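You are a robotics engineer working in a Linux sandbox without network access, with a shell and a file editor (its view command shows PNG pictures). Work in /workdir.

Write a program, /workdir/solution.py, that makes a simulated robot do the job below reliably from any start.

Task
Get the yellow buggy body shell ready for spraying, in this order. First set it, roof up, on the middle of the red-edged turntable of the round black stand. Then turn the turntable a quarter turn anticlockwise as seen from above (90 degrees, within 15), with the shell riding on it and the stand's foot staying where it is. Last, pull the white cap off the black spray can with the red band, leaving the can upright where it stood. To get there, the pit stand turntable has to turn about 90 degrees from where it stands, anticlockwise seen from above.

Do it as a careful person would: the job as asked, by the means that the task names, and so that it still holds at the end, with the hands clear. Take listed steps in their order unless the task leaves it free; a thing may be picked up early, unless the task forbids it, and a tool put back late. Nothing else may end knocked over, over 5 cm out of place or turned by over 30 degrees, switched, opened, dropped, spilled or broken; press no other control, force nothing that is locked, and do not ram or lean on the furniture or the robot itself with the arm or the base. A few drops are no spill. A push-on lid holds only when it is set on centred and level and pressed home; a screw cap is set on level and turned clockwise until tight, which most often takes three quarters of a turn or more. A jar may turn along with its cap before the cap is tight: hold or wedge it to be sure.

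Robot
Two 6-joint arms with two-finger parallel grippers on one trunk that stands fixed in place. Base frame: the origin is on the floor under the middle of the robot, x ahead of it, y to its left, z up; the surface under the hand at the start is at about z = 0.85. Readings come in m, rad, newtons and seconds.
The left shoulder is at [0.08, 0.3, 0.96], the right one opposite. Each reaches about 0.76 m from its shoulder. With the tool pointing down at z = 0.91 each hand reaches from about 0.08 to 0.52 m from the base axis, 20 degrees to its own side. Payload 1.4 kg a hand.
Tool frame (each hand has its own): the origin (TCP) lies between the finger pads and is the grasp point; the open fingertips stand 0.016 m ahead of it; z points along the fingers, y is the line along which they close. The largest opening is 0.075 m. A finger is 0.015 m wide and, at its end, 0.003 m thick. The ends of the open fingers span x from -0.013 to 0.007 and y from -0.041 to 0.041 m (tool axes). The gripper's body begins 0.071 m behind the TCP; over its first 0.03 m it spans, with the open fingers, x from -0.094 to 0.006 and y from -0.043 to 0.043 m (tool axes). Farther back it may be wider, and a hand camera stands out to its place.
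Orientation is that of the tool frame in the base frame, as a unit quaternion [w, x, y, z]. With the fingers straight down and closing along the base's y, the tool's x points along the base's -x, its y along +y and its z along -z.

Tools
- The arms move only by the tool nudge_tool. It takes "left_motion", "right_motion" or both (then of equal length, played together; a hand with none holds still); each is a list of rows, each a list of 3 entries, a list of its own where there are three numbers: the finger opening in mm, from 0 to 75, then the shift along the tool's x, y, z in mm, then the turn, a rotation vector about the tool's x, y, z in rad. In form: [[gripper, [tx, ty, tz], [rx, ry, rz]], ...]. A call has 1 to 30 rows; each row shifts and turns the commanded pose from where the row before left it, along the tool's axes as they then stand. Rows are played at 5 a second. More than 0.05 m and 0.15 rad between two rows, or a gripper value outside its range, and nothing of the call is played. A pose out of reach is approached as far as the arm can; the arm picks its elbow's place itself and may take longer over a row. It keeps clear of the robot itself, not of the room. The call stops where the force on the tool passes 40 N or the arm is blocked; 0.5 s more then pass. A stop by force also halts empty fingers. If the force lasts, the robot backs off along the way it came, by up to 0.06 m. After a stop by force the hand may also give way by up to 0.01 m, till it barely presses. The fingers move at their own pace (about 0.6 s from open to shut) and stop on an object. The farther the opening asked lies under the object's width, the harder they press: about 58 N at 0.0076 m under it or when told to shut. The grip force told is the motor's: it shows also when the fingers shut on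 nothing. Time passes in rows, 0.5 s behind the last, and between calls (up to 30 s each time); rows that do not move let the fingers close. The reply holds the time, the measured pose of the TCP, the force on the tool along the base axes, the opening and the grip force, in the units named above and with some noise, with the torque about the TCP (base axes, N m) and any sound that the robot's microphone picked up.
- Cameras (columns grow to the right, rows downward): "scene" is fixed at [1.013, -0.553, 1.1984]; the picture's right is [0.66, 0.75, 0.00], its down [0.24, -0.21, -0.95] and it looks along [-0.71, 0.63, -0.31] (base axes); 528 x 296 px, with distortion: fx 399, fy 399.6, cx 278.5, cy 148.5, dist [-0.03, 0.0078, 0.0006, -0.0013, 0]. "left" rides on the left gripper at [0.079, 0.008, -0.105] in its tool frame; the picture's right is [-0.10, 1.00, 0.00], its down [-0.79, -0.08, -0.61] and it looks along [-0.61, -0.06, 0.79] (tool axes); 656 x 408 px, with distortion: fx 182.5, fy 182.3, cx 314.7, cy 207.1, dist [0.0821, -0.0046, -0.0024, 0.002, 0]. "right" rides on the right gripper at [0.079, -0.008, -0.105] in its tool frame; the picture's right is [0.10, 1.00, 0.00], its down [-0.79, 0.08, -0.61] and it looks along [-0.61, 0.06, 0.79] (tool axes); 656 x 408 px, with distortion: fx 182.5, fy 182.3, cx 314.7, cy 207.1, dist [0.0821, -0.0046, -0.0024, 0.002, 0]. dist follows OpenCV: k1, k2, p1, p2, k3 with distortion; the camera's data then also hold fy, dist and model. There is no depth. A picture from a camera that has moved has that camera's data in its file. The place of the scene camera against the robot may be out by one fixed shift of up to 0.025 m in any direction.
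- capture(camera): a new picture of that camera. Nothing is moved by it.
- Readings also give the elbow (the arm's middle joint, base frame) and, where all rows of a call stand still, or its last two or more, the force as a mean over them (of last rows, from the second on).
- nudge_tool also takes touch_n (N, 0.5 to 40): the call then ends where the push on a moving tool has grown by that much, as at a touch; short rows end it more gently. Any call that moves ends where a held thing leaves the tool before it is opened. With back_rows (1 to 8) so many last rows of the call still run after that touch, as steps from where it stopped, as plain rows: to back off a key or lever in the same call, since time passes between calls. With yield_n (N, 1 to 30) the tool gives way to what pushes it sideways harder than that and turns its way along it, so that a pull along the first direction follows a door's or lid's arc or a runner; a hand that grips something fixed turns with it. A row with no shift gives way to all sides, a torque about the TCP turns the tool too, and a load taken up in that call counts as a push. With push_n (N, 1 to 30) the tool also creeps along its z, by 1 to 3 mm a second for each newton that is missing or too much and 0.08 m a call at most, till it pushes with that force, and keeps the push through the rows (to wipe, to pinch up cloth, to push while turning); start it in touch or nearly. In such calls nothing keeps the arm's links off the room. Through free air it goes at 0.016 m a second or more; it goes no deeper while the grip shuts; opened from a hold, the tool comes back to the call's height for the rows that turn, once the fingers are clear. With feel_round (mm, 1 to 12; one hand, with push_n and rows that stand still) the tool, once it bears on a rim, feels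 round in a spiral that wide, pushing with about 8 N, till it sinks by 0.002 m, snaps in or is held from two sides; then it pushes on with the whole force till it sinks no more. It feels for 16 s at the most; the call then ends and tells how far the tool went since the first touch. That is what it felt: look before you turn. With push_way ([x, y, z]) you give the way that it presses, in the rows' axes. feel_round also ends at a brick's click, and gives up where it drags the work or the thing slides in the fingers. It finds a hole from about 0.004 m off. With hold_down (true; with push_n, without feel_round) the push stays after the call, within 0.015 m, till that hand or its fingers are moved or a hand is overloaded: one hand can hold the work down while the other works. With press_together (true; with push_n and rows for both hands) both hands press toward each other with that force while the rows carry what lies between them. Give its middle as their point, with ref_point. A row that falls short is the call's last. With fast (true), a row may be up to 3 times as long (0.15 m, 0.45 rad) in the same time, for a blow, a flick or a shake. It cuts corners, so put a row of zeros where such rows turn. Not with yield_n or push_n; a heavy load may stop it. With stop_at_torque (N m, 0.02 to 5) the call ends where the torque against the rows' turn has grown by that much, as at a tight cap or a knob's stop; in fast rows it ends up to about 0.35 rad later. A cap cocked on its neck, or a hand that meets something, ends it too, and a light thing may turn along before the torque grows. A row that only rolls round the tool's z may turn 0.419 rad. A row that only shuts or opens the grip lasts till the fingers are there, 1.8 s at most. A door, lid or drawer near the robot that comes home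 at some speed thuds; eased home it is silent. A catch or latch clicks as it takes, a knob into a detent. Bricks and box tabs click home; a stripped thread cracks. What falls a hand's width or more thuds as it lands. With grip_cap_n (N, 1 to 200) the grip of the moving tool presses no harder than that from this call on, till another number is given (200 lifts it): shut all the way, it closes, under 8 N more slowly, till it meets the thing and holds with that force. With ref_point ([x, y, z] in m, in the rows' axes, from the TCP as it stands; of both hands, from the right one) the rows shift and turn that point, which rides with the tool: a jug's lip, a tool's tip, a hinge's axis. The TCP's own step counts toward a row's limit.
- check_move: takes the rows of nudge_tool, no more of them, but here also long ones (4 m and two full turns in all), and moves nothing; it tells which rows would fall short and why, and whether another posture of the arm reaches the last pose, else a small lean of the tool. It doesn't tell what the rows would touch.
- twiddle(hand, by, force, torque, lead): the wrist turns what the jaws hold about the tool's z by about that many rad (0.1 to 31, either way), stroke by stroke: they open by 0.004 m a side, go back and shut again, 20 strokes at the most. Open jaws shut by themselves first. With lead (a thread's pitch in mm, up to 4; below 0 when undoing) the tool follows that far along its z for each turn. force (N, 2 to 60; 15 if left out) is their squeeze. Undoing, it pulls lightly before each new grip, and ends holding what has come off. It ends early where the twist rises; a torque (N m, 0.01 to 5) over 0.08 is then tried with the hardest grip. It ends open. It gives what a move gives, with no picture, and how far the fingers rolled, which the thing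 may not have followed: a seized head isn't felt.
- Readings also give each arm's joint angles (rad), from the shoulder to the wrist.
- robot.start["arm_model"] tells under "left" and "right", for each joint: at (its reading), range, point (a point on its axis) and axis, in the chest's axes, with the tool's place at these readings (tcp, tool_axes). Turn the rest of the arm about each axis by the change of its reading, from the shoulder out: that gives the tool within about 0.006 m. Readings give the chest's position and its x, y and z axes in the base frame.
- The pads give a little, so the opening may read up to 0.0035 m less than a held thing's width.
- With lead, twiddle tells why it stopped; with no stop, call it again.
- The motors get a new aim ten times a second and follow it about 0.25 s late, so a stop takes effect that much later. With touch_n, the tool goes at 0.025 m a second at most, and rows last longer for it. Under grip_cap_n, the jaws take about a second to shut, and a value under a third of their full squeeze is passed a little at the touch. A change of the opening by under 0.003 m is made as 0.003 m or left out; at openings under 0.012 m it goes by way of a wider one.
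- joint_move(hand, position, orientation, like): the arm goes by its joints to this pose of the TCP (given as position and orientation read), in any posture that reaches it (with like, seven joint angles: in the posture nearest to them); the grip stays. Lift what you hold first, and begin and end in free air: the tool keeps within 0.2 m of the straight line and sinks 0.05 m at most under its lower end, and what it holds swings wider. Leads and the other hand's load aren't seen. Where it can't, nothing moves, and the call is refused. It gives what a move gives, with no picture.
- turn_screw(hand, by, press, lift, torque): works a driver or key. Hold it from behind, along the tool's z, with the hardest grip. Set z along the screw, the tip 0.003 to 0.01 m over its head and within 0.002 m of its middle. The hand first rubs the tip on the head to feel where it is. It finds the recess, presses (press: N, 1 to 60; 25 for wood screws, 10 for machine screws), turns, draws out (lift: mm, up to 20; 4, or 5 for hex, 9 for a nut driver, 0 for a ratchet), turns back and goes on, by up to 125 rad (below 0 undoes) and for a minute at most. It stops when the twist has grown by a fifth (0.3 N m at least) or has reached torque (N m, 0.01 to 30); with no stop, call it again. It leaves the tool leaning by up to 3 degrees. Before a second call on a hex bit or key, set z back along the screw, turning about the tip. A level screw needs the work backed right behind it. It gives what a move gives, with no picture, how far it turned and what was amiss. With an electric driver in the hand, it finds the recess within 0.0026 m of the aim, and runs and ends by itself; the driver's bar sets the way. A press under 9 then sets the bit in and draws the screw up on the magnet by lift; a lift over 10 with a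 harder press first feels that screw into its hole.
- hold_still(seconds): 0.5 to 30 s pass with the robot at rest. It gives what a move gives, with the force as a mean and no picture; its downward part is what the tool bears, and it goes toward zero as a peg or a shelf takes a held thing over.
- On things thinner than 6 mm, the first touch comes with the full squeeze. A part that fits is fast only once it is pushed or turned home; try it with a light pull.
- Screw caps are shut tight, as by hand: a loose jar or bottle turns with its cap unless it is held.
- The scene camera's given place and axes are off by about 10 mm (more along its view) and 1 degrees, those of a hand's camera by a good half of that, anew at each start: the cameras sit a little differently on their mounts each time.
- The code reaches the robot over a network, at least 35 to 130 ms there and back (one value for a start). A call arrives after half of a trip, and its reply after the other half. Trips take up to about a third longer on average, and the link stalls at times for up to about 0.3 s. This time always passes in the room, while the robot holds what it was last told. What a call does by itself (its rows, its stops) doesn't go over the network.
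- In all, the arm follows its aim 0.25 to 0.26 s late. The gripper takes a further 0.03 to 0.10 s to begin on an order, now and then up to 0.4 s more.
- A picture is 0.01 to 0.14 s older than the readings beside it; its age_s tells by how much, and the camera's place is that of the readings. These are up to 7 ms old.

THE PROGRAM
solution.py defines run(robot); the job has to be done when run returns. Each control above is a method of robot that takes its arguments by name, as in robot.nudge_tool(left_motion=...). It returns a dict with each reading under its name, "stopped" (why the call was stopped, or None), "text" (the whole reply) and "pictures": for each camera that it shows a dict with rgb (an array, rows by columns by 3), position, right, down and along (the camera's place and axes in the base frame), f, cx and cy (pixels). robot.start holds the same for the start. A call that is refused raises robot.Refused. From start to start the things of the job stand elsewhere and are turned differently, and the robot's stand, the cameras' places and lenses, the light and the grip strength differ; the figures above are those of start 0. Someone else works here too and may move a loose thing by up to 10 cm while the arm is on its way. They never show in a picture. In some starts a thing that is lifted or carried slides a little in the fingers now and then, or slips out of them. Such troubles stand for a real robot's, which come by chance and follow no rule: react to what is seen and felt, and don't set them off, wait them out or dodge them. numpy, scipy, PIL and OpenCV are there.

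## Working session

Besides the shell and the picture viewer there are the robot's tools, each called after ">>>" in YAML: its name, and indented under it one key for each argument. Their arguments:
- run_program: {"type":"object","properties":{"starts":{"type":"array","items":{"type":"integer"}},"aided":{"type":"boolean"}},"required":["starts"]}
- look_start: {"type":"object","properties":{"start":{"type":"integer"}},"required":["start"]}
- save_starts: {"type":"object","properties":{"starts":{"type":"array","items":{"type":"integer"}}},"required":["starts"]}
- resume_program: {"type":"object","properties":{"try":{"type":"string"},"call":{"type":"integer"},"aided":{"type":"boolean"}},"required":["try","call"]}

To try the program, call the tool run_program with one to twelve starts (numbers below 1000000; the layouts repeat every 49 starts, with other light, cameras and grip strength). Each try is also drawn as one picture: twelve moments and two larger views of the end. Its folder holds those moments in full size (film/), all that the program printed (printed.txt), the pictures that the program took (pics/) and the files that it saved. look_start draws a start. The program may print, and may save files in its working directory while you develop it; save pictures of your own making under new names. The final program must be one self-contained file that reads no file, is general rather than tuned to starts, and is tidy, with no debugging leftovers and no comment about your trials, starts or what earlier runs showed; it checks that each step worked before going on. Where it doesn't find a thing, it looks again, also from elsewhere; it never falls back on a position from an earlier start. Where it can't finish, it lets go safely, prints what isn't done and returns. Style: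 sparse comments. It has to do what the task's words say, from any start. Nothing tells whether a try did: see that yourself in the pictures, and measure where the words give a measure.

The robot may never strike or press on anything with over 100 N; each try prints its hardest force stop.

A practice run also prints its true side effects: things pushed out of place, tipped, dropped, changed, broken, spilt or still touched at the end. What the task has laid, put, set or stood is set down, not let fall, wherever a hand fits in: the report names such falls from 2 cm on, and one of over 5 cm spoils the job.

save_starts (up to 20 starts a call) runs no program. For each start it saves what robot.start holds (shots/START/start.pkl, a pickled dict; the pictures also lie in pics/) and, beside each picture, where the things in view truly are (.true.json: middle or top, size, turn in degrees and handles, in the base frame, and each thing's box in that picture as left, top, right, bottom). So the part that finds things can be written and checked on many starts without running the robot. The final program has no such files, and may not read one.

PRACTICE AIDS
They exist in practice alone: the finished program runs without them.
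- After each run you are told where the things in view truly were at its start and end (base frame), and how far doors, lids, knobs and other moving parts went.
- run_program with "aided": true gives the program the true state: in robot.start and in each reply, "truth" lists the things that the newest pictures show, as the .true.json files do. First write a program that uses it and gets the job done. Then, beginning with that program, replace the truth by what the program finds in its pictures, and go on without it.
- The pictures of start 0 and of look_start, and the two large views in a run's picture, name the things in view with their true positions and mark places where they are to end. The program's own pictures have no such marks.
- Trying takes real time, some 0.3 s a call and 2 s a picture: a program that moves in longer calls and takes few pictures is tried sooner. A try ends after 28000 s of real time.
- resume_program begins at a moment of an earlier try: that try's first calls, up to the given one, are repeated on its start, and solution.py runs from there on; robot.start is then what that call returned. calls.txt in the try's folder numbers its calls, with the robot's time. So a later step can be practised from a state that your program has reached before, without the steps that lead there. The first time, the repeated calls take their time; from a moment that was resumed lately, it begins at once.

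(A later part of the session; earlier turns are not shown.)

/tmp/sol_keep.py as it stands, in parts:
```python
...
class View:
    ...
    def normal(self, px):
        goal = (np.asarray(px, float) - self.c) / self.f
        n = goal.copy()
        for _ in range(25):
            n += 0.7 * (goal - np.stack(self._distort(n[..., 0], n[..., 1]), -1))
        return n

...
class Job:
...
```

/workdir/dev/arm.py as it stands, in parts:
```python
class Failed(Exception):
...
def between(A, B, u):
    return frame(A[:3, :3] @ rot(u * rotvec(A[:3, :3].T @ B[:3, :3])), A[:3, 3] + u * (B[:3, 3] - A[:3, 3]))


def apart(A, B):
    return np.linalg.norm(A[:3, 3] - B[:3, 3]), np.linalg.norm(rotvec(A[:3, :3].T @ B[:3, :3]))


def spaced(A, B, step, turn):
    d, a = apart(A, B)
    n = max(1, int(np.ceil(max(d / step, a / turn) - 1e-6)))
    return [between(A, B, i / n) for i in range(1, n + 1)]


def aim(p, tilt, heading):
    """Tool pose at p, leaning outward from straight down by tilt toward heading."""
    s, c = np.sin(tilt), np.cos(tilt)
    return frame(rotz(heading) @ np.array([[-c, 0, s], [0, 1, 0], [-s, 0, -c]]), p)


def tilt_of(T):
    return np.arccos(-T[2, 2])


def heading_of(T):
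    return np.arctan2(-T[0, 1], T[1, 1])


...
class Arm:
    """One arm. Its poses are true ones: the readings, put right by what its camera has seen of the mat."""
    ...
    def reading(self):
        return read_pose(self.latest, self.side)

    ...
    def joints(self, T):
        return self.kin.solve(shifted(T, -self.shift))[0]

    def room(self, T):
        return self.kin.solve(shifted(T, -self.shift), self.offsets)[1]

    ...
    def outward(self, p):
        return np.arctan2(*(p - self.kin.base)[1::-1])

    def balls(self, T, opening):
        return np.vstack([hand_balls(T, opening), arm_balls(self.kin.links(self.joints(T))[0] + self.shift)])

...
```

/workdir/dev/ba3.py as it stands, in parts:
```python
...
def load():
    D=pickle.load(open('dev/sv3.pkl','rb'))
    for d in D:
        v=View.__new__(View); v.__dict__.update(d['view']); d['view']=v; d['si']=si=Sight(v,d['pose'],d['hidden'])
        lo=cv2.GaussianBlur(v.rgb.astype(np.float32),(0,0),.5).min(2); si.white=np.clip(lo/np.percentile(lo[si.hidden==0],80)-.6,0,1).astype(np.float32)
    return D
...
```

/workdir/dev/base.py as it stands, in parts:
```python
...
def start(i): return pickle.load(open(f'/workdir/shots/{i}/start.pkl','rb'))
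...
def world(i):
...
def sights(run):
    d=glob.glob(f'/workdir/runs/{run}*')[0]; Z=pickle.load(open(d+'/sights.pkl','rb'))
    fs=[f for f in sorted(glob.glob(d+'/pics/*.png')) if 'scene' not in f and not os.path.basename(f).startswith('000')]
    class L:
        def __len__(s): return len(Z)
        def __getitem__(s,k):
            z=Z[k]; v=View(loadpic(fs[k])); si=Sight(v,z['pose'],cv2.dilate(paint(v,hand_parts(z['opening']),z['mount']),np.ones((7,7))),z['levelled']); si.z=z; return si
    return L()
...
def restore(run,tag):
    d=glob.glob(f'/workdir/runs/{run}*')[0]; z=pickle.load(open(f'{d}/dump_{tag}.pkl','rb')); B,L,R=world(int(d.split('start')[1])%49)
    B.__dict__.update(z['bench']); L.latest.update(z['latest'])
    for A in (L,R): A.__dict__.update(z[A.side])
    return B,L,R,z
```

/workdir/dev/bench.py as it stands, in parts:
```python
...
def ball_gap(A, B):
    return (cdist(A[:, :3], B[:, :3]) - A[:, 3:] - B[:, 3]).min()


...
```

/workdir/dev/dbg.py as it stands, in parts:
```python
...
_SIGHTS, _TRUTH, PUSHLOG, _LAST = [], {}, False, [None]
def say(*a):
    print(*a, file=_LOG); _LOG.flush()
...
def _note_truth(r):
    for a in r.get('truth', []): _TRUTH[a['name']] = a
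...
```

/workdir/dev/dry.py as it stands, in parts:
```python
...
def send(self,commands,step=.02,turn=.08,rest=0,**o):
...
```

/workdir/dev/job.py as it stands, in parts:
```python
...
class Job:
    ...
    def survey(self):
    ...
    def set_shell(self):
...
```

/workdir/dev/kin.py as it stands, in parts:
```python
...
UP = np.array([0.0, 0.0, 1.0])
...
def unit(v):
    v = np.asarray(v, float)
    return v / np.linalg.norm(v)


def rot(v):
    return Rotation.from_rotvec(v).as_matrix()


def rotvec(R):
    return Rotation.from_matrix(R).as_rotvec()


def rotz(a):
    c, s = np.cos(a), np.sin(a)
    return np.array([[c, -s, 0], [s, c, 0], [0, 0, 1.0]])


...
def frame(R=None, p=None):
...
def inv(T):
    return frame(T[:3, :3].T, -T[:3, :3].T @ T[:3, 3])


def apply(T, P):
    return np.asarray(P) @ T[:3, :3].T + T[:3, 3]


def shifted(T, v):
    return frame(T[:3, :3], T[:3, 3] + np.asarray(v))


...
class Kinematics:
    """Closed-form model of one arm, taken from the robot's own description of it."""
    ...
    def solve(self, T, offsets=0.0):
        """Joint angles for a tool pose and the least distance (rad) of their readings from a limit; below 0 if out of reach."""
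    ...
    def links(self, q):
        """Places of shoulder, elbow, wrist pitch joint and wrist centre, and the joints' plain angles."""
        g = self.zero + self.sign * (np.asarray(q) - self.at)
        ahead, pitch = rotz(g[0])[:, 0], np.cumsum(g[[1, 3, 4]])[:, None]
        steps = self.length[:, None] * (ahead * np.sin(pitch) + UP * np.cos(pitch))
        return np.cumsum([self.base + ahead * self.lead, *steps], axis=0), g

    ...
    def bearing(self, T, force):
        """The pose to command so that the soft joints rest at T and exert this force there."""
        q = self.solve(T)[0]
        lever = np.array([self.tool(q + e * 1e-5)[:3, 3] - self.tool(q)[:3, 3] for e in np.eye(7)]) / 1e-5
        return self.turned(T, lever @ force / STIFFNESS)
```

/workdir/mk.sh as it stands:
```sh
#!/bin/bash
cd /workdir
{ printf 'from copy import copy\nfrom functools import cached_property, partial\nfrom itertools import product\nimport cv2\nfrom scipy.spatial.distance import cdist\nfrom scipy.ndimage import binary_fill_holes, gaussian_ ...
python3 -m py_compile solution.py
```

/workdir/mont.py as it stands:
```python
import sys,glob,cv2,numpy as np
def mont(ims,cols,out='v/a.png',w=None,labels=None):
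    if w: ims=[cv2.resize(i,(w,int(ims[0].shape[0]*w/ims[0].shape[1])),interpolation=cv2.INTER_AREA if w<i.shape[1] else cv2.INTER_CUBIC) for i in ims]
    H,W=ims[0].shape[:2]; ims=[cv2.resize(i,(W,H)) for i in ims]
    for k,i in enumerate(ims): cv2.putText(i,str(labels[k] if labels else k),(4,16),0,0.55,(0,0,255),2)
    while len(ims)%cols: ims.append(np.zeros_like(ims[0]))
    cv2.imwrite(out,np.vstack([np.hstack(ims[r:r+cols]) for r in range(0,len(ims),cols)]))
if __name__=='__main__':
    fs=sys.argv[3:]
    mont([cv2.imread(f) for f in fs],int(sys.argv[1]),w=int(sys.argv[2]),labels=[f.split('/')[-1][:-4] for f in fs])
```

```bash
cd /workdir; cat > dev/probe9.py <<'E'
def run(robot):
    latest = dict(robot.start)
    def mk(side):
        A = Arm.__new__(Arm); A.robot, A.side, A.latest = robot, side, latest
        A.kin = Kinematics(robot.start["arm_model"][side], frame(np.array(robot.start["chest axes"]).T, robot.start["chest position"]))
        A.command = A.reading(); A.grip = 0; A.offsets, A.shift = np.zeros(7), np.zeros(3); A.other = A
        return A
    A, L = mk('right'), mk('left')
    R = A.reading(); Lr = L.reading()
    print('left', L.kin.solve(Lr)[0], L.kin.solve(L.kin.bearing(Lr, -UP * 13))[0] - L.kin.solve(Lr)[0], apart(Lr, L.kin.bearing(Lr, -UP * 13)))
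    for f, rest in ((3.5, 2), (4, 2), (4.3, 2), (4.6, 0), (5, 0), (5.5, 0), (6, 0), (7, 0), (8, 0)):
        B = A.kin.bearing(R, UP * f)
        s = A.send([B], step=0.01, turn=0.04, rest=rest)
        print(f, rest, s, A.reading()[:3, 3] - R[:3, 3], apart(A.reading(), B), A.latest['right_force'], 'pop' in A.latest['text'], A.latest['time_s'])
        if s or 'pop' in A.latest['text']: break
E
./mk.sh probe9
```

```text
(no output)
```

>>> resume_program:
  try: "027_start113"
  call: 90

```text
start 113: the program ran to its end; ended at 164 s after 5 calls; force stops 0; side effects: paint is still touched; paint/cap is still touched; picture: runs/029_start113/film.png
truly, at the start (base frame, m): buggy body shell middle [0.524, -0.259, 0.872], turned -110.0 degrees; pit stand top top [0.52, 0.0, 0.902], turned -90.0 degrees; pit stand turntable middle [0.52, 0.0, 0.897], turned to -0.0 degrees (shut 0.0, open 360.0); red spray paint can middle [0.439, 0.251, 0.939], turned -129.0 degrees; lid middle [0.439, 0.251, 1.023], turned -129.0 degrees; kitchen scale tare button middle [0.654, 0.235, 0.869], slid to -0.0 (shut 0.0, open 0.002); kitchen scale middle [0.74, 0.29, 0.859], turned -90.0 degrees; pliers middle [0.638, 0.058, 0.858], turned -84.0 degrees; steering knuckle middle [0.688, -0.308, 0.877], turned to -0.0 degrees (shut -25.0, open 25.0); front suspension arm middle [0.686, -0.336, 0.875], turned to -0.1 degrees (shut -2.0, open 11.0); ribbed front wheel middle [0.688, -0.302, 0.877], turned -3.0 degrees; pit stand middle [0.52, 0.0, 0.871], turned -90.0 degrees; front suspension arm middle [0.688, -0.413, 0.875], turned to -0.1 degrees (shut -2.0, open 11.0); ribbed front wheel middle [0.69, -0.45, 0.877], turned 0.0 degrees; tie rod middle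 [0.705, -0.418, 0.877], slid to -0.0 (shut -0.007, open 0.007); drag link middle [0.728, -0.392, 0.879], slid to -0.0 (shut -0.006, open 0.006)
truly, at the end (base frame, m): buggy body shell middle [0.526, -0.002, 0.924], turned 52.0 degrees; pit stand top top [0.52, 0.0, 0.902], turned 2.0 degrees; pit stand turntable middle [0.52, 0.0, 0.897], turned to 91.5 degrees (shut 0.0, open 360.0); red spray paint can middle [0.439, 0.251, 0.939], turned -128.0 degrees; lid middle [0.44, 0.251, 1.023], turned -128.0 degrees; kitchen scale tare button middle [0.654, 0.235, 0.869], slid to -0.0 (shut 0.0, open 0.002); pit stand middle [0.52, 0.0, 0.871], turned -90.0 degrees; pliers middle [0.638, 0.058, 0.858], turned -84.0 degrees; kitchen scale middle [0.74, 0.29, 0.859], turned -90.0 degrees
truly, parts that move: pit stand turntable turns from 0 (shut) to 360 (open) degrees: -0 at the start, -0 to 91.5 on the way, 91.5 at the end; kitchen scale tare button slides from 0 (shut) to 2 (open) mm: -0 at the start, -0 to -0 on the way, -0 at the end; steering knuckle turns from -25 (shut) to 25 (open) degrees: -0 at the start, -0 to -0 on the way, -0 at the end; front suspension arm turns from -2 (shut) to 11 (open) degrees: -0.1 at the start, -0.1 to -0.1 on the way, -0.1 at the end; front suspension arm turns from -2 (shut) to 11 (open) degrees: -0.1 at the start, -0.1 to -0.1 on the way, -0.1 at the end; tie rod slides from -7 (shut) to 7 (open) mm: -0 at the start, -0 to -0 on the way, -0 at the end; drag link slides from -6 (shut) to 6 (open) mm: -0 at the start, -0 to -0 on the way, -0 at the end
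left [-0.272   0.1363  0.      2.6475 -1.1829  0.4825 -0.0621] [0.     0.0537 0.     0.0478 0.198  0.0057 0.0021] (np.float64(0.06507448825557971), np.float64(0.30132797633013125))
3.5 2 None [ 0.0014 -0.0007  0.0019] (np.float64(0.04261806196243732), np.float64(0.11785972241685083)) [-3.5, -3.3, -1.6] False 159.5
4 2 None [ 0.0014 -0.0006  0.0022] (np.float64(0.048706888664538525), np.float64(0.13411531361891685)) [-1.7, -1.9, -2.1] False 160.8
4.3 2 None [ 0.0011 -0.0003  0.0023] (np.float64(0.05242970195154014), np.float64(0.14643610422715625)) [-3.9, -4.7, -3.4] False 162.0
4.6 0 None [ 0.0014 -0.0006  0.0025] (np.float64(0.056098908131785835), np.float64(0.15525281771651514)) [-5.9, -5.7, -4.8] False 162.9
5 0 stopped in row 1 (right hand): the arm was blocked; the commanded pose is now the measured one [ 0.0008 -0.0006  0.0007] (np.float64(0.06303731499266303), np.float64(0.17318961279275408)) [-1.0, -0.3, -0.1] False 164.3
```

```bash
cd /workdir; cat > dev/probe9.py <<'E'
def run(robot):
    latest = dict(robot.start)
    def mk(side):
        A = Arm.__new__(Arm); A.robot, A.side, A.latest = robot, side, latest
        A.kin = Kinematics(robot.start["arm_model"][side], frame(np.array(robot.start["chest axes"]).T, robot.start["chest position"]))
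        A.command = A.reading(); A.grip = 0; A.offsets, A.shift = np.zeros(7), np.zeros(3); A.other = A
        return A
    A, L = mk('right'), mk('left')
    R = A.reading(); Lr = L.reading(); axis = rotz(heading_of(R))[:, 0]
    for f, rock in ((3, 0), (3, 0.04), (3, 0.08), (3, -0.08), (3, 0.14), (3, -0.14), (4, 0.14), (4, -0.14), (4, 0.2), (4, -0.2), (4, .3), (4, -.3)):
        B = A.kin.bearing(R, UP * f)
        s = A.send([frame(rot(axis * rock) @ B[:3, :3], B[:3, 3])], step=0.01, turn=0.04, rest=2)
        _note_truth(robot.capture(camera='scene'))
        print(f, rock, s, (A.reading()[:3, 3] - R[:3, 3]).round(4), np.degrees(rotvec(A.reading()[:3, :3] @ R[:3, :3].T)).round(1), A.latest['right_force'], 'pop' in A.latest['text'], [(_TRUTH[n]['centre'], _TRUTH[n]['tilt']) for n in ('red spray paint can', 'lid') if n in _TRUTH])
        if s or 'pop' in A.latest['text']: break
E
./mk.sh probe9
```

```text
(no output)
```

>>> resume_program:
  try: "027_start113"
  call: 90
  aided: true

```text
start 113: the program ran to its end; ended at 164 s after 8 calls; force stops 0; side effects: paint is still touched; paint/cap is still touched; picture: runs/030_start113/film.png
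truly, at the start (base frame, m): buggy body shell middle [0.524, -0.259, 0.872], turned -110.0 degrees; pit stand top top [0.52, 0.0, 0.902], turned -90.0 degrees; pit stand turntable middle [0.52, 0.0, 0.897], turned to -0.0 degrees (shut 0.0, open 360.0); red spray paint can middle [0.439, 0.251, 0.939], turned -129.0 degrees; lid middle [0.439, 0.251, 1.023], turned -129.0 degrees; kitchen scale tare button middle [0.654, 0.235, 0.869], slid to -0.0 (shut 0.0, open 0.002); kitchen scale middle [0.74, 0.29, 0.859], turned -90.0 degrees; pliers middle [0.638, 0.058, 0.858], turned -84.0 degrees; steering knuckle middle [0.688, -0.308, 0.877], turned to -0.0 degrees (shut -25.0, open 25.0); front suspension arm middle [0.686, -0.336, 0.875], turned to -0.1 degrees (shut -2.0, open 11.0); ribbed front wheel middle [0.688, -0.302, 0.877], turned -3.0 degrees; pit stand middle [0.52, 0.0, 0.871], turned -90.0 degrees; front suspension arm middle [0.688, -0.413, 0.875], turned to -0.1 degrees (shut -2.0, open 11.0); ribbed front wheel middle [0.69, -0.45, 0.877], turned 0.0 degrees; tie rod middle [0.705, -0.418, 0.877], slid to -0.0 (shut -0.007, open 0.007); drag link middle [0.728, -0.392, 0.879], slid to -0.0 (shut -0.006, open 0.006)
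truly, at the end (base frame, m): buggy body shell middle [0.526, -0.002, 0.924], turned 52.0 degrees; pit stand top top [0.52, 0.0, 0.902], turned 2.0 degrees; pit stand turntable middle [0.52, 0.0, 0.897], turned to 91.5 degrees (shut 0.0, open 360.0); red spray paint can middle [0.439, 0.251, 0.939], turned -128.0 degrees; lid middle [0.438, 0.252, 1.026], turned -127.0 degrees; kitchen scale tare button middle [0.654, 0.235, 0.869], slid to -0.0 (shut 0.0, open 0.002); pit stand middle [0.52, 0.0, 0.871], turned -90.0 degrees; pliers middle [0.638, 0.058, 0.858], turned -84.0 degrees; kitchen scale middle [0.74, 0.29, 0.859], turned -90.0 degrees
truly, parts that move: pit stand turntable turns from 0 (shut) to 360 (open) degrees: -0 at the start, -0 to 91.5 on the way, 91.5 at the end; kitchen scale tare button slides from 0 (shut) to 2 (open) mm: -0 at the start, -0 to -0 on the way, -0 at the end; steering knuckle turns from -25 (shut) to 25 (open) degrees: -0 at the start, -0 to -0 on the way, -0 at the end; front suspension arm turns from -2 (shut) to 11 (open) degrees: -0.1 at the start, -0.1 to -0.1 on the way, -0.1 at the end; front suspension arm turns from -2 (shut) to 11 (open) degrees: -0.1 at the start, -0.1 to -0.1 on the way, -0.1 at the end; tie rod slides from -7 (shut) to 7 (open) mm: -0 at the start, -0 to -0 on the way, -0 at the end; drag link slides from -6 (shut) to 6 (open) mm: -0 at the start, -0 to -0 on the way, -0 at the end
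3 0 None [ 0.0015 -0.0008  0.0016] [ 0.  -0.2 -0. ] [-6.1, -6.5, -2.8] False [([0.439, 0.251, 0.939], 0), ([0.439, 0.251, 1.023], 0)]
3 0.04 None [ 0.0019 -0.001   0.0019] [ 0.3  0.4 -0.3] [-4.7, -4.3, -2.2] False [([0.439, 0.251, 0.939], 0), ([0.439, 0.251, 1.023], 0)]
3 0.08 None [ 0.0024 -0.0013  0.002 ] [ 0.5  1.  -0.3] [-8.3, -9.1, -3.7] False [([0.439, 0.251, 0.939], 0), ([0.44, 0.251, 1.023], 0)]
3 -0.08 None [-0.0009  0.0015  0.0051] [ 0.  -3.5  1. ] [4.8, 3.8, 0.7] True [([0.439, 0.251, 0.939], 0), ([0.438, 0.252, 1.026], 4)]
```

```bash
cd /workdir; d=$(ls -d runs/027_start120*); cut -c1-210 $d/log.txt | head -75
```

```text
===== the bench is not surveyed 0.0
#0 look left lev True area 0.030 True miss [-1.8 -0.  -0.2 -0. ] dq [-0.   0.1  0.1 -1.9 -0.4 -0. ] [-6.9  1.  -2. ]
  spot can [0.5249 0.1528 0.8511] -0.0 | err [ 2.9 -4.2] -0.0 tilt 0
#1 look right lev True area 0.035 True miss [-7.9  0.6 -1.3  1.3] dq [ 0.3 -0.   0.2  0.9 -1.7  6.6] [  1.  -21.3  -2.1]
  spot can [0.523  0.1556 0.8515] -0.0 | err [ 1.  -1.4] -0.0 tilt 0
  spot stand [ 0.6186 -0.005   0.8501] 7.4 | err [-1.4 -5. ] 7.4 tilt 0
  spot shell [ 0.5674 -0.3603  0.85  ] 45.3 | err [ 0.4 -6.3] 0.3 tilt 0
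===== the shell is not set on the turntable 23.2
#2 look right lev True area 0.020 True miss [-7.1 -0.5 -0.   0.7] dq [ 0.6  1.2  0.1 -0.1 -1.8  6.1] [ -1.7 -27.7  -1.5]
  spot stand [ 0.6095 -0.002   0.85  ] -0.6 | err [-10.5  -2. ] -0.6 tilt 0
  spot can [0.5142 0.1518 0.8487] 0.0 | err [-7.8 -5.2] 0.0 tilt 0
#3 look right lev True area 0.071 True miss [ 8.4  0.1  0.1 -0.8] dq [ 0.3 -0.1  0.1  1.4 -1.5  6.6] [  3.7 -25.5  -1.3]
  spot shell [ 0.5675 -0.3709  0.85  ] 45.2 | err [  0.5 -16.9] 0.2 tilt 0
plan [56. 49.] None
#4 look left lev True area 0.050 True miss [0.4 1.  0.1 0.7] dq [-1.   0.2  0.1 -1.7 -0.4 -0.9] [-11.7  -6.9  -1.4]
  spot stand [ 0.6193 -0.0015  0.8498] -179.9 | err [-0.7 -1.5] -179.9 tilt 0
#5 look right lev True area 0.011 True miss [ 0.7  0.  -0.3 -0.4] dq [-0.  -0.1  0.1  1.3 -1.7  6.4] [  3.7 -23.1  -1.4]
  spot shell [ 0.5684 -0.3694  0.8496] 44.4 | err [  1.4 -15.4] -0.6 tilt 0
pregrasp share 0.62 shift [ 1.7  0.4 -0.4] -0.8
pinched right t 53.9 p [ 0.5586 -0.3779  0.8876] lead [ 0.4  0.3 -3.4] F [ 0.4 -0.3  1.4] op 0.0433 
#6 look right lev True area 0.023 True miss [-1.4 -1.1  0.5 -0.2] dq [ 0.1  0.1  0.1  1.7 -1.3  6.2] [  4.6 -22.6  -1. ]
#7 look left lev True area 0.049 True miss [-0.1  0.2  0.   0.2] dq [-1.1  0.2  0.1 -1.7 -0.4 -1. ] [-22.   -8.2  -1.4]
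  watch op 0.0433 share 0.52 [[5, 18], [18, 19]] stand [0.3 0.2] miss [ 3.7  1.6 -1.8] [0.1 0.2 1.2] | true [ 2.   9.9 -0.4] tilt 1 yaw 0.8
above [-2.3 -1.  25.6]
down2 [-2.1 -0.8 24.6]
#8 look right lev True area 0.024 True miss [-9.4  0.7 -0.8 -0. ] dq [-0.1  1.1 -0.1  0.2 -1.7  6.2] [ -1.7 -24.   -0.6]
  spot shell [0.6653 0.0658 0.85  ] 48.3 | err [52.3 54.8] -2.7 tilt 0
#9 look right lev True area 0.024 True miss [-3.5  0.1 -0.3 -0.2] dq [-0.3  1.3 -0.1 -0.1 -1.7  6.1] [ -3.5 -23.4  -0.4]
  spot shell [0.6708 0.0662 0.85  ] 52.5 | err [57.8 55.2] 1.5 tilt 0
#10 look right lev True area 0.024 True miss [-2.   0.1 -0.1 -0.1] dq [-0.3  1.4 -0.1 -0.2 -1.8  6.1] [ -3.7 -23.7  -0.4]
  spot shell [0.6658 0.0574 0.85  ] 51.2 | err [52.8 46.4] 0.2 tilt 0
#11 look right lev True area 0.024 True miss [-0.8  0.1 -0.1  0.1] dq [-0.3  1.3 -0.1 -0.2 -1.8  6. ] [ -3.6 -23.8  -0.4]
  spot shell [0.6665 0.0568 0.85  ] 50.9 | err [53.5 45.8] -0.1 tilt 0
#12 look right lev True area 0.024 True miss [-0.9 -0.1  0.  -0. ] dq [-0.2  1.4 -0.1 -0.1 -1.8  6.1] [ -3.6 -23.9  -0.4]
  spot shell [0.666 0.057 0.85 ] 50.8 | err [53. 46.] -0.2 tilt 0
#13 look right lev True area 0.024 True miss [-0.5 -0.   0.  -0.1] dq [-0.3  1.4 -0.1 -0.1 -1.8  6.1] [ -3.6 -23.9  -0.4]
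  spot shell [0.6662 0.0573 0.85  ] 50.7 | err [53.2 46.3] -0.3 tilt 0
#14 look right lev True area 0.023 True miss [-0.3 -0.   0.  -0.1] dq [-0.3  1.4 -0.1 -0.1 -1.8  6.1] [ -3.6 -23.8  -0.4]
  spot shell MISS
#15 look right lev True area 0.023 True miss [-0.2 -0.1  0.  -0. ] dq [-0.2  1.4 -0.1 -0.1 -1.7  6.1] [ -3.5 -23.9  -0.4]
  spot shell [0.6662 0.06   0.85  ] 50.3 | err [53.2 49. ] -0.7 tilt 0
TROUBLE the shell could not be measured
DUMP 1
#16 look right lev True area 0.023 True miss [-0.1 -0.1 -0.1  0.1] dq [-0.2  1.4 -0.1 -0.1 -1.8  6. ] [ -3.6 -23.8  -0.4]
  spot stand MISS
#17 look right lev True area 0.022 True miss [ 0.2 -0.1  0.   0. ] dq [-0.2  1.3 -0.1 -0.1 -1.7  6. ] [ -3.4 -24.   -0.5]
  spot stand MISS
#18 look right lev True area 0.022 True miss [-0.3  0.  -0.1 -0.1] dq [-0.2  1.3 -0.1 -0.2 -1.7  6.1] [ -3.4 -24.1  -0.7]
  spot stand MISS
#19 look right lev True area 0.022 True miss [-0.1  0.  -0.1 -0.1] dq [-0.3  1.4 -0.1 -0.2 -1.7  6.1] [ -3.9 -23.7  -0.3]
  spot stand MISS
#20 look left lev True area 0.034 True miss [-2.5 -0.4 -0.4 -0.2] dq [-1.1 -0.   0.2 -1.9 -0.7 -1. ] [-21.7  -7.8  -2.7]
  spot stand [ 0.6117 -0.0078  0.8501] 134.8 | err [-8.3 -7.8] 134.8 tilt 0
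#21 look right lev True area 0.022 True miss [ 0.7 -0.   0.  -0.1] dq [ 0.1  1.2  0.  -0.2 -1.4  6.3] [ -2.2 -26.1  -1.3]
  spot stand MISS
#22 look right lev True area 0.022 True miss [ 0.8 -0.1 -0.  -0.3] dq [ 0.1  1.1  0.1 -0.2 -1.4  6.3] [ -2.1 -26.   -1.6]
  spot stand MISS
#23 look right lev True area 0.022 True miss [ 0.9 -0.1 -0.  -0.2] dq [ 0.1  1.1  0.1 -0.2 -1.3  6.3] [ -2.  -26.3  -1.6]
  spot stand MISS
#24 look right lev True area 0.022 True miss [ 1.3 -0.1  0.  -0.2] dq [ 0.1  1.1  0.1 -0.2 -1.4  6.3] [ -2.1 -25.8  -1.6]
  spot stand MISS
#25 look left lev True area 0.035 True miss [-1.4 -0.2 -0.4  0.1] dq [-1.2 -0.1  0.2 -1.9 -0.7 -1. ] [-21.9  -8.2  -3. ]
  spot stand [ 0.6117 -0.0072  0.8501] 134.6 | err [-8.3 -7.2] 134.6 tilt 0
#26 look right lev True area 0.021 True miss [ 1.6 -0.2 -0.  -0.1] dq [ 0.   1.1  0.1 -0.1 -1.4  6.2] [ -2.2 -25.3  -1.6]
  spot stand MISS
#27 look right lev True area 0.021 True miss [ 1.3 -0.1 -0.1 -0.2] dq [-0.   1.1  0.1 -0.1 -1.4  6.2] [ -2.3 -24.9  -1.5]
  spot stand MISS
TROUBLE the stand could not be measured
DUMP 2
#28 look right lev True area 0.021 True miss [ 1.1 -0.1 -0.1 -0.1] dq [-0.   1.   0.1 -0.1 -1.4  6.2] [ -2.3 -24.7  -1.5]
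  spot stand MISS
#29 look right lev True area 0.021 True miss [ 1.1 -0.1 -0.1 -0.2] dq [-0.1  1.   0.1 -0.1 -1.4  6.2] [ -2.4 -24.5  -1.5]
  spot stand MISS
#30 look right lev True area 0.022 True miss [ 0.8 -0.1 -0.  -0.1] dq [-0.1  1.   0.1 -0.  -1.3  6.2] [ -2.3 -24.5  -1.5]
  spot stand MISS
```

View /workdir/runs/027_start120/film.png

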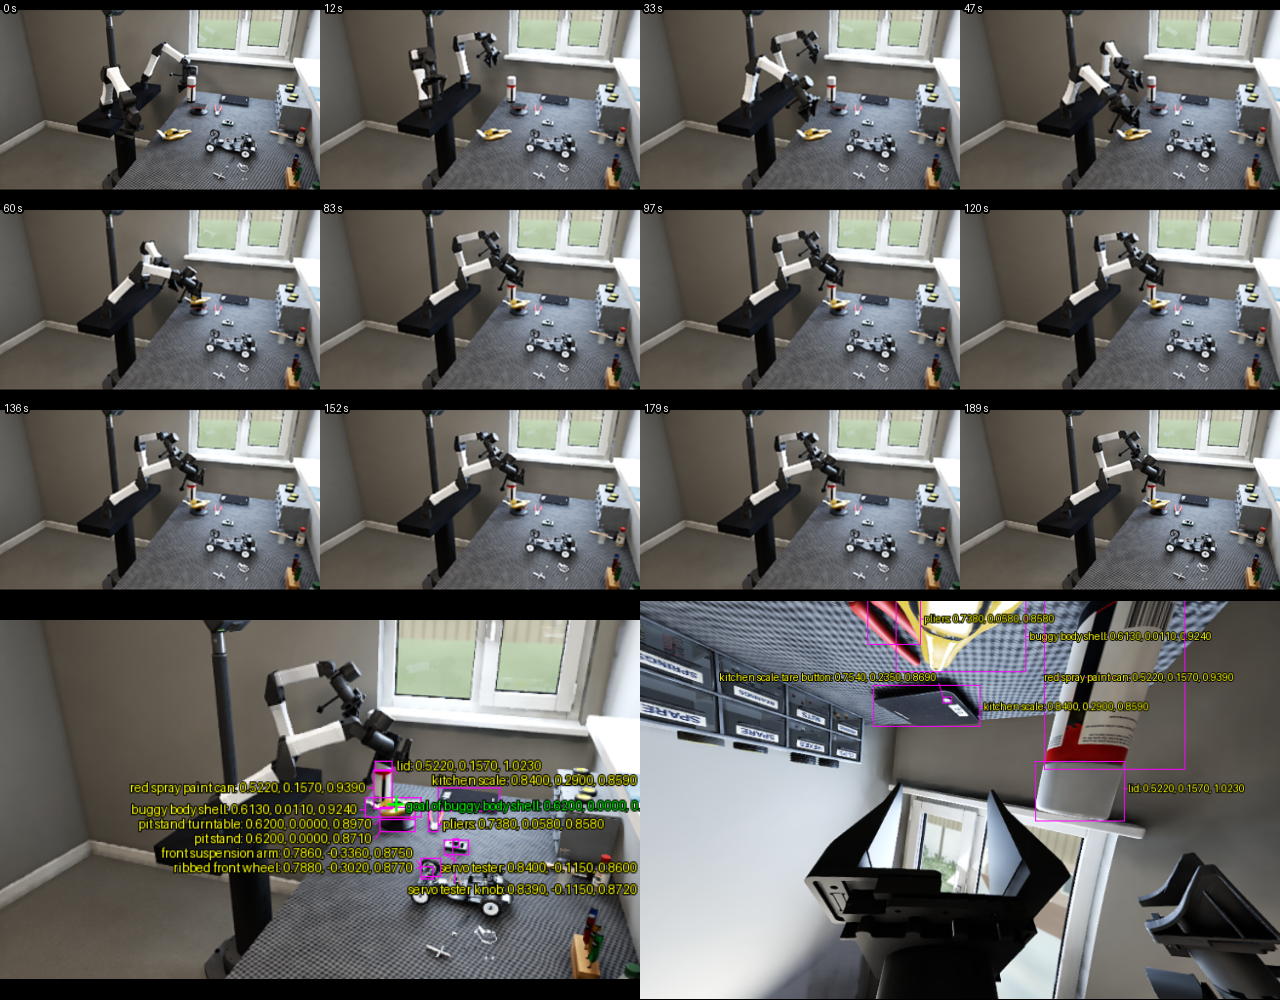

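```bash
cd /workdir; export OMP_NUM_THREADS=1; cat > dev/t90.py <<'E'
exec(open('/workdir/dev/base.py').read())
B,L,R,z=restore('027_start120',1)
print(z['latest']['text'])
print(R.command, R.reading(), R.kin.solve(R.reading()), R.kin.solve(R.command))
Z=pickle.load(open(glob.glob('/workdir/runs/027_start120')[0]+'/sights.pkl','rb'))
for k,s in enumerate(Z[:20]):
    A=L if s['side']=='left' else R
    T=s['reading']; q,r=A.kin.solve(T); print(k,s['side'],s['t'],T[:3,3],np.degrees([tilt_of(T),heading_of(T)]).round(),q.round(2),round(r,2))
E
python3 dev/t90.py; awk '$2>50 && $2<100' runs/027_start120/calls.txt | tr '\n' ';'
```

```text
time_s: 105.5
left_position: [0.3406, 0.3567, 1.1081]
left_orientation: [0.307, -0.098, 0.946, 0.029]
left_force: [-0.7, -0.4, -2.3]
left_torque: [0.01, -0.06, 0.04]
left_opening: 0.0751
left_finger_force: 0.0
left_joint angles: [-0.202, -0.248, 0.0, 1.595, 1.168, 1.567, 0.003]
left_elbow: [0.0161, 0.2909, 1.2161]
right_position: [0.6086, 0.0153, 1.0642]
right_orientation: [0.455, -0.435, 0.759, 0.17]
right_force: [0.2, 0.6, -0.6]
right_torque: [-0.08, 0.05, -0.04]
right_opening: 0.0751
right_finger_force: 0.1
right_joint angles: [0.456, 1.014, 0.0, 0.25, 0.908, 1.215, -0.396]
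right_elbow: [0.2791, -0.1931, 1.1]
right hand out of reach, approached as far as the arm can: row 1 (row 1: the arm is stretched; short by 0.024 m and 0.105 rad)
right joints allow a turn about the tool's z of: [0.0, -1.571]
chest position: [0.0001, 0.0001, 0.9598]
chest axes: [[1.0, 0.0, 0.0], [0.0, 1.0, 0.0], [0.0, 0.0, 1.0]]
[[-0.4676 -0.5384  0.701   0.5211]
 [-0.3966  0.8366  0.3779 -0.0088]
 [-0.7899 -0.1013 -0.6047  1.0301]
 [ 0.      0.      0.      1.    ]] [[-0.2085 -0.814   0.5421  0.6086]
 [-0.505   0.5643  0.6531  0.0153]
 [-0.8376 -0.1376 -0.5287  1.0642]
 [ 0.      0.      0.      1.    ]] (array([ 0.4558,  0.9994,  0.    ,  0.2791,  0.8914,  1.2156, -0.3961]), np.float64(-0.21142315450398871)) (array([ 0.5934,  0.4263,  0.    ,  1.345 ,  0.4513,  1.6496, -0.0677]), np.float64(0.8544473222331816))
0 left 11.8 [0.3472 0.2304 1.1074] [ 35. -13.] [ 0.24 -0.2   0.    1.56  1.17  1.58  0.  ] 0.36
1 right 18.0 [ 0.353  -0.2168  1.1086] [39. 19.] [ 0.32 -0.24  0.    1.62  1.08  1.63 -0.06] 0.37
2 right 26.5 [0.4076 0.034  1.1244] [53. 17.] [0.92 0.36 0.   1.03 0.95 2.1  0.34] 0.54
3 right 33.0 [ 0.5248 -0.3443  0.9628] [41. -6.] [-0.06  0.28  0.    1.69  0.45  1.67 -0.03] 1.09
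4 left 41.1 [0.4732 0.0138 0.9995] [61. -9.] [0.75 0.26 0.   1.77 0.13 2.08 0.3 ] 1.02
5 right 45.5 [ 0.5635 -0.3646  0.9364] [56. 47.] [-0.32  0.51  0.    1.56  0.44  0.77 -0.94] 0.73
6 right 60.4 [0.6101 0.0106 0.9728] [57. 52.] [ 0.46  0.79  0.    1.03  0.36  1.27 -0.35] 0.54
7 left 61.5 [0.4738 0.0126 1.0007] [61. -9.] [0.75 0.26 0.   1.77 0.13 2.08 0.3 ] 1.02
8 right 74.3 [0.6095 0.0126 1.0603] [57. 51.] [ 0.47  1.    0.    0.28  0.9   1.29 -0.35] -0.21
9 right 82.8 [0.6089 0.0133 1.0605] [57. 52.] [ 0.47  0.97  0.    0.35  0.86  1.28 -0.35] -0.15
10 right 86.8 [0.6092 0.0137 1.0619] [57. 52.] [ 0.47  1.    0.    0.29  0.89  1.27 -0.36] -0.2
11 right 91.0 [0.6083 0.0151 1.0624] [57. 54.] [ 0.46  1.02  0.    0.24  0.92  1.24 -0.38] -0.25
12 right 93.8 [0.6082 0.0151 1.0629] [58. 54.] [ 0.46  0.99  0.    0.31  0.88  1.24 -0.39] -0.18
13 right 96.9 [0.6084 0.0149 1.0629] [58. 54.] [ 0.46  0.99  0.    0.29  0.89  1.24 -0.39] -0.2
14 right 100.1 [0.6084 0.0157 1.064 ] [58. 55.] [ 0.46  1.02  0.    0.24  0.91  1.22 -0.39] -0.25
15 right 105.5 [0.6086 0.0153 1.0642] [58. 55.] [ 0.46  1.    0.    0.28  0.89  1.22 -0.4 ] -0.21
16 right 110.8 [0.6086 0.0149 1.0643] [58. 55.] [ 0.45  0.99  0.    0.3   0.88  1.21 -0.4 ] -0.19
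17 right 112.8 [0.6087 0.015  1.0644] [58. 56.] [ 0.45  0.97  0.    0.33  0.86  1.21 -0.4 ] -0.16
18 right 114.7 [0.6093 0.0152 1.0652] [58. 56.] [ 0.45  1.02  0.    0.24  0.91  1.21 -0.41] -0.25
19 right 116.5 [0.6094 0.0151 1.0652] [58. 56.] [ 0.45  1.02  0.    0.24  0.91  1.21 -0.41] -0.25
21 50.2 s nudge_tool;22 53.9 s nudge_tool;23 55.9 s nudge_tool;24 60.4 s nudge_tool;25 60.4 s capture;26 61.5 s nudge_tool;27 61.5 s capture;28 63.0 s nudge_tool;29 65.0 s nudge_tool;30 65.7 s nudge_tool;31 66.9 s nudge_tool;32 68.8 s nudge_tool;33 73.1 s nudge_tool;34 74.3 s nudge_tool;35 74.3 s capture;36 82.8 s nudge_tool;37 82.8 s capture;38 86.8 s nudge_tool;39 86.8 s capture;40 91.0 s nudge_tool;41 91.1 s capture;42 93.8 s nudge_tool;43 93.9 s capture;44 96.9 s nudge_tool;45 97.0 s capture;
```

```bash
cd /workdir; cat >> dev/dbg.py <<'E'
_send = Arm.send
SENDLOG = False
def _logged_send(self, commands, *a, **k):
    r = _send(self, commands, *a, **k)
    notes = [l for l in self.latest['text'].split('\n') if not l.startswith(('time_s', 'left_', 'right_', 'chest', 'left joints', 'right joints', 'stops so far'))]
    lag = apart(self.command, self.reading())
    if notes or SENDLOG or lag[0] > 0.04: say('   SEND', self.side, self.latest['time_s'], 'lead', ((self.command - self.reading())[:3, 3] * 1000).round(1), round(lag[1], 3), '|', ' / '.join(notes)[:300])
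    return r
Arm.send = _logged_send
E
cat > dev/probe9.py <<'E'
SENDLOG = True
def run(robot):
    job = Job(robot)
    job.survey()
    n = [0]
    orig = job.measure_load
    def ml(arm):
        n[0] += 1
        if n[0] == 2: raise Failed('stop')
        return orig(arm)
    job.measure_load = ml
    try: job.set_shell()
    except Failed: pass
E
./mk.sh job probe9
```

```text
(no output)
```

>>> run_program:
  starts: [120]
  aided: true

```text
start 120: the program ran to its end; ended at 73 s after 33 calls; force stops 0; side effects: none; picture: runs/031_start120/film.png
truly, at the start (base frame, m): buggy body shell middle [0.567, -0.354, 0.872], turned 135.0 degrees; pit stand top top [0.62, 0.0, 0.902], turned -90.0 degrees; pit stand turntable middle [0.62, 0.0, 0.897], turned to -0.0 degrees (shut 0.0, open 360.0); red spray paint can middle [0.522, 0.157, 0.939], turned -155.0 degrees; lid middle [0.522, 0.157, 1.023], turned -155.0 degrees; pit stand middle [0.62, 0.0, 0.871], turned -90.0 degrees; pliers middle [0.738, 0.058, 0.858], turned -84.0 degrees; kitchen scale middle [0.84, 0.29, 0.859], turned -90.0 degrees
truly, at the end (base frame, m): buggy body shell middle [0.593, -0.02, 0.917], turned 133.0 degrees; pit stand top top [0.62, 0.0, 0.902], turned -90.0 degrees; pit stand turntable middle [0.62, 0.0, 0.897], turned to 0.0 degrees (shut 0.0, open 360.0); red spray paint can middle [0.522, 0.157, 0.939], turned -155.0 degrees; pit stand middle [0.62, 0.0, 0.871], turned -90.0 degrees; lid middle [0.522, 0.157, 1.023], turned -155.0 degrees; pliers middle [0.738, 0.058, 0.858], turned -84.0 degrees; servo tester knob middle [0.839, -0.115, 0.872], turned to -0.0 degrees (shut -70.0, open 70.0); servo tester middle [0.84, -0.115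, 0.86], turned -90.0 degrees; kitchen scale tare button middle [0.754, 0.235, 0.869], slid to -0.0 (shut 0.0, open 0.002); ribbed front wheel middle [0.788, -0.302, 0.877], turned -3.0 degrees; kitchen scale middle [0.84, 0.29, 0.859], turned -90.0 degrees; front suspension arm middle [0.786, -0.336, 0.875], turned to -0.1 degrees (shut -2.0, open 11.0)
truly, parts that move: pit stand turntable turns from 0 (shut) to 360 (open) degrees: -0 at the start, -0 to -0 on the way, 0 at the end; front suspension arm turns from -2 (shut) to 11 (open) degrees: -0.1 at the start, -0.1 to -0.1 on the way, -0.1 at the end; front suspension arm turns from -2 (shut) to 11 (open) degrees: -0.1 at the start, -0.1 to -0.1 on the way, -0.1 at the end; tie rod slides from -7 (shut) to 7 (open) mm: -0 at the start, -0 to -0 on the way, -0 at the end; steering knuckle turns from -25 (shut) to 25 (open) degrees: -0 at the start, -0 to -0 on the way, -0 at the end; battery strap turns from 0 (shut) to 115 (open) degrees: -0 at the start, -0 to -0 on the way, -0 at the end; servo tester knob turns from -70 (shut) to 70 (open) degrees: -0 at the start, -0 to -0 on the way, -0 at the end; servo tester switch slides from 0 (shut) to 8 (open) mm: 0 at the start, 0 to 0 on the way, 0 at the end
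```

```bash
cd /workdir; d=$(ls -d runs/*_start120 | tail -1); cut -c1-330 $d/log.txt | sed -n '/^pinched/,$p'
```

```text
pinched right t 54.9 p [ 0.5572 -0.377   0.8889] lead [ 0.2 -0.6 -3.1] F [0.7 0.7 1.3] op 0.0425 
   SEND right 57.0 lead [-0.1 -1.3 10.8] 0.021 | 
   SEND right 61.2 lead [-0.3 -0.8 -3.3] 0.01 | 
#6 look right lev True area 0.022 True miss [-2.3 -1.   0.1 -0.4] dq [ 0.3  0.2  0.1  1.6 -1.2  6.4] [  1.6 -23.8  -1. ]
   SEND right 62.6 lead [ -0.7  -0.6 -13.1] 0.012 | right hand out of reach, approached as far as the arm can: row 2 (row 2: the arm would meet the other arm; short by 0.005 m and 0.0 rad)
#7 look left lev True area 0.050 True miss [-0.4  0.1  0.   0.2] dq [-1.   0.2  0.1 -1.8 -0.4 -1. ] [-21.2  -8.1  -1.5]
  watch op 0.0425 share 0.51 [[6, 18], [17, 19]] stand [-0.   0.2] miss [ 2.7  0.2 -0.9] [0.4 0.4 0.9] | true [ 3.1  5.6 -0.7] tilt 1 yaw 0.3
   SEND right 64.1 lead [ -0.9  -0.6 -30.8] 0.018 | right hand out of reach, approached as far as the arm can: row 1 (row 1: the arm would meet the other arm; short by 0.007 m and 0.0 rad)
above [ 0.4 -0.  24.6]
   SEND right 64.9 lead [ -1.   -0.4 -51.5] 0.025 | right hand out of reach, approached as far as the arm can: row 1 (row 1: the arm would meet the other arm; short by 0.004 m and 0.0 rad)
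   SEND right 65.6 lead [ -0.3  -0.5 -51.3] 0.03 | 
down2 [-0.1  0.4 26.3]
   SEND right 66.8 lead [ -0.5  -0.6 -46.8] 0.026 | 
   SEND right 68.7 lead [  0.1  -0.1 -53.6] 0.034 | 
   SEND left 73.0 lead [ 0.4 -0.3  2.8] 0.005 | 
```

```bash
cd /workdir; export OMP_NUM_THREADS=1; cat > dev/t90.py <<'E'
exec(open('/workdir/dev/base.py').read())
B,L,R=world(22)
Z=pickle.load(open(glob.glob('/workdir/runs/031_start120')[0]+'/sights.pkl','rb'))
TL,TR=Z[7]['reading'],Z[6]['reading']
a,b=L.balls(TL,.075),R.balls(TR,.043)
D=cdist(a[:,:3],b[:,:3])-a[:,3:]-b[:,3]; i,j=np.unravel_index(D.argmin(),D.shape); print(D.min(),i,j,len(a),a[i],b[j], apply(inv(TL),a[i,:3]),apply(inv(TR),b[j,:3]))
print(L.kin.links(L.joints(TL))[0],TL[:3,3]); print(R.kin.links(R.joints(TR))[0],TR[:3,3])
E
python3 dev/t90.py
cat > dev/probe9.py <<'E'
def run(robot):
    r = robot.check_move(right_motion=[[75, [0, 300, -100], [0, 0, 0]], [75, [0, 100, 0], [0, 0, 0]], [75, [0, 100, 0], [0, 0, 0]], [75, [0, 100, 0], [0, 0, 0]]])
    print({k: v for k, v in r.items() if k not in ('pictures', 'truth')})
    r = robot.check_move(right_motion=[[75, [0, 100, -100], [0, 0, 0]], [75, [0, 200, 0], [0, 0, 0]]], left_motion=[[75, [0, -100, -100], [0, 0, 0]], [75, [0, -200, 0], [0, 0, 0]]])
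    print(r['text'])
E
./mk.sh probe9
```

```text
0.02411119127125782 112 174 179 [ 0.4635 -0.0313  1.1025  0.005 ] [ 0.5107 -0.08    1.1158  0.04  ] [-0.088  -0.0425 -0.053 ] [-0.0468  0.0076 -0.1928]
[[0.0749 0.2862 0.96  ]
 [0.1258 0.2389 1.2147]
 [0.3062 0.0712 1.1608]
 [0.3512 0.0293 1.1196]] [0.4743 0.012  1.0007]
[[ 0.0782 -0.2914  0.96  ]
 [ 0.2497 -0.2076  1.1424]
 [ 0.4763 -0.0968  1.1419]
 [ 0.5313 -0.0699  1.1003]] [0.6166 0.0102 0.9741]
```

>>> run_program:
  starts: [0]
  aided: true

```text
start 0: the program ran to its end; ended at 0 s after 2 calls; force stops 0; side effects: none; picture: runs/032_start0/film.png
truly, at the start (base frame, m): buggy body shell middle [0.542, -0.24, 0.872], turned -157.0 degrees; pit stand top top [0.52, -0.05, 0.902], turned -90.0 degrees; pit stand turntable middle [0.52, -0.05, 0.897], turned to -0.0 degrees (shut 0.0, open 360.0); red spray paint can middle [0.548, 0.181, 0.939], turned -96.0 degrees; lid middle [0.548, 0.181, 1.023], turned -96.0 degrees; pit stand middle [0.52, -0.05, 0.871], turned -90.0 degrees; kitchen scale tare button middle [0.654, 0.185, 0.869], slid to -0.0 (shut 0.0, open 0.002); ribbed front wheel middle [0.688, -0.352, 0.877], turned -3.0 degrees; steering knuckle middle [0.688, -0.358, 0.877], turned to -0.0 degrees (shut -25.0, open 25.0); front suspension arm middle [0.686, -0.386, 0.875], turned to -0.1 degrees (shut -2.0, open 11.0); tie rod middle [0.702, -0.381, 0.877], slid to -0.0 (shut -0.007, open 0.007); front suspension arm middle [0.688, -0.463, 0.875], turned to -0.1 degrees (shut -2.0, open 11.0); kitchen scale middle [0.74, 0.24, 0.859], turned -90.0 degrees; steering knuckle middle [0.69, -0.49, 0.877], turned to -0.0 degrees (shut -25.0, open 25.0); servo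 tester switch middle [0.722, -0.161, 0.868], slid to 0.0 (shut 0.0, open 0.008); tie rod middle [0.705, -0.468, 0.877], slid to -0.0 (shut -0.007, open 0.007)
truly, at the end (base frame, m): buggy body shell middle [0.542, -0.24, 0.872], turned -157.0 degrees; pit stand top top [0.52, -0.05, 0.902], turned -90.0 degrees; pit stand turntable middle [0.52, -0.05, 0.897], turned to -0.0 degrees (shut 0.0, open 360.0); red spray paint can middle [0.548, 0.181, 0.939], turned -96.0 degrees; lid middle [0.548, 0.181, 1.023], turned -96.0 degrees; pit stand middle [0.52, -0.05, 0.871], turned -90.0 degrees; kitchen scale tare button middle [0.654, 0.185, 0.869], slid to -0.0 (shut 0.0, open 0.002); ribbed front wheel middle [0.688, -0.352, 0.877], turned -3.0 degrees; steering knuckle middle [0.688, -0.358, 0.877], turned to -0.0 degrees (shut -25.0, open 25.0); front suspension arm middle [0.686, -0.386, 0.875], turned to -0.1 degrees (shut -2.0, open 11.0); tie rod middle [0.702, -0.381, 0.877], slid to -0.0 (shut -0.007, open 0.007); front suspension arm middle [0.688, -0.463, 0.875], turned to -0.1 degrees (shut -2.0, open 11.0); kitchen scale middle [0.74, 0.24, 0.859], turned -90.0 degrees; steering knuckle middle [0.69, -0.49, 0.877], turned to -0.0 degrees (shut -25.0, open 25.0); servo tester switch middle [0.722, -0.161, 0.868], slid to 0.0 (shut 0.0, open 0.008); tie rod middle [0.705, -0.468, 0.877], slid to -0.0 (shut -0.007, open 0.007)
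truly, parts that move: pit stand turntable turns from 0 (shut) to 360 (open) degrees: -0 at the start, -0 to -0 on the way, -0 at the end; kitchen scale tare button slides from 0 (shut) to 2 (open) mm: -0 at the start, -0 to -0 on the way, -0 at the end; steering knuckle turns from -25 (shut) to 25 (open) degrees: -0 at the start, -0 to -0 on the way, -0 at the end; front suspension arm turns from -2 (shut) to 11 (open) degrees: -0.1 at the start, -0.1 to -0.1 on the way, -0.1 at the end; tie rod slides from -7 (shut) to 7 (open) mm: -0 at the start, -0 to -0 on the way, -0 at the end; front suspension arm turns from -2 (shut) to 11 (open) degrees: -0.1 at the start, -0.1 to -0.1 on the way, -0.1 at the end; steering knuckle turns from -25 (shut) to 25 (open) degrees: -0 at the start, -0 to -0 on the way, -0 at the end; servo tester switch slides from 0 (shut) to 8 (open) mm: 0 at the start, 0 to 0 on the way, 0 at the end
{'stopped': None, 'text': 'right hand would fall short: row 1, 2, 3, 4 (row 1: joint 4 at its end (1 is at the shoulder); short by 0.064 m and 0.0 rad; no clear posture reaches the last pose from here)', 'right hand would fall short': 'row 1, 2, 3, 4 (row 1: joint 4 at its end (1 is at the shoulder); short by 0.064 m and 0.0 rad; no clear posture reaches the last pose from here)'}
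left hand would fall short: row 2 (row 2: joint 4 at its end (1 is at the shoulder); short by 0.101 m and 0.0 rad; no clear posture reaches the last pose from here; it does with the tool turned by [-0.262, 0.0, 0.0] rad about the base axes)
right hand would fall short: row 2 (row 2: joint 4 at its end (1 is at the shoulder); short by 0.101 m and 0.0 rad; no clear posture reaches the last pose from here; it does with the tool turned by [0.262, 0.0, 0.0] rad about the base axes)
```

```bash
cd /workdir; cat > dev/probe9.py <<'E'
import re
def run(robot):
    latest = dict(robot.start)
    L, R = Arm(robot, "left", latest), Arm(robot, "right", latest)
    for A in (L, R): A.offsets = np.zeros(7); A.shift = np.zeros(3)
    rng = np.random.default_rng(1); out = []
    row = lambda A, B, g: [g, (1000 * (inv(A) @ B)[:3, 3]).tolist(), rotvec((inv(A) @ B)[:3, :3]).tolist()]
    while len(out) < 400:
        pl = np.array([rng.uniform(.38, .6), rng.uniform(-.1, .2), rng.uniform(.93, 1.08)])
        TL = aim(pl, rng.uniform(.4, 1.55), L.outward(pl) + rng.uniform(-1, .7))
        pr = pl + rng.normal(0, .06, 3) + [.02, -.03, 0]
        TR = aim(pr, rng.uniform(.4, 1.5), R.outward(pr) + rng.uniform(-.6, 1))
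        d = unit(rng.normal(0, 1, 3) + [0, -1, .5])
        gl, gr = float(rng.choice([75, 65])), float(rng.choice([75, 44]))
        if L.room(TL) < .1: continue
        bl = L.balls(TL, gl / 1000)
        us = np.arange(0, .3, .01); gaps = [ball_gap(bl, R.balls(shifted(TR, u * d), gr / 1000)) for u in us]
        if gaps[0] > -0.01 or max(gaps) < .08: continue
        k = next(i for i, g in enumerate(gaps) if g >= .08)
        line = [shifted(TR, u * d) for u in us[max(0, k - 22):k + 1][::-1]]
        if min(map(R.room, line)) < .1: continue
        pre_l = spaced(L.reading(), TL, .2, .6); pre_r = spaced(R.reading(), line[0], .2, .6)
        if len(pre_l) > 4 or len(pre_r) > 4: continue
        pl_ = [L.reading()] + [between(L.reading(), TL, (i + 1) / 4) for i in range(4)] + [TL] * (len(line) - 1)
        pr_ = [R.reading()] + [between(R.reading(), line[0], (i + 1) / 4) for i in range(4)] + line[1:]
        if min(map(L.room, pl_)) < .05 or min(map(R.room, pr_)) < .05: continue
        try: t = robot.check_move(left_motion=[row(a, b, gl) for a, b in zip(pl_, pl_[1:])], right_motion=[row(a, b, gr) for a, b in zip(pr_, pr_[1:])])['text']
        except robot.Refused as e: t = 'REFUSED ' + str(e)
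        out.append(dict(TL=TL, path=pr_, gl=gl, gr=gr, text=t))
        if len(out) <= 4: print(t)
    pickle.dump(out, open('guard.pkl', 'wb'))
E
./mk.sh probe9
```

```text
(no output)
```

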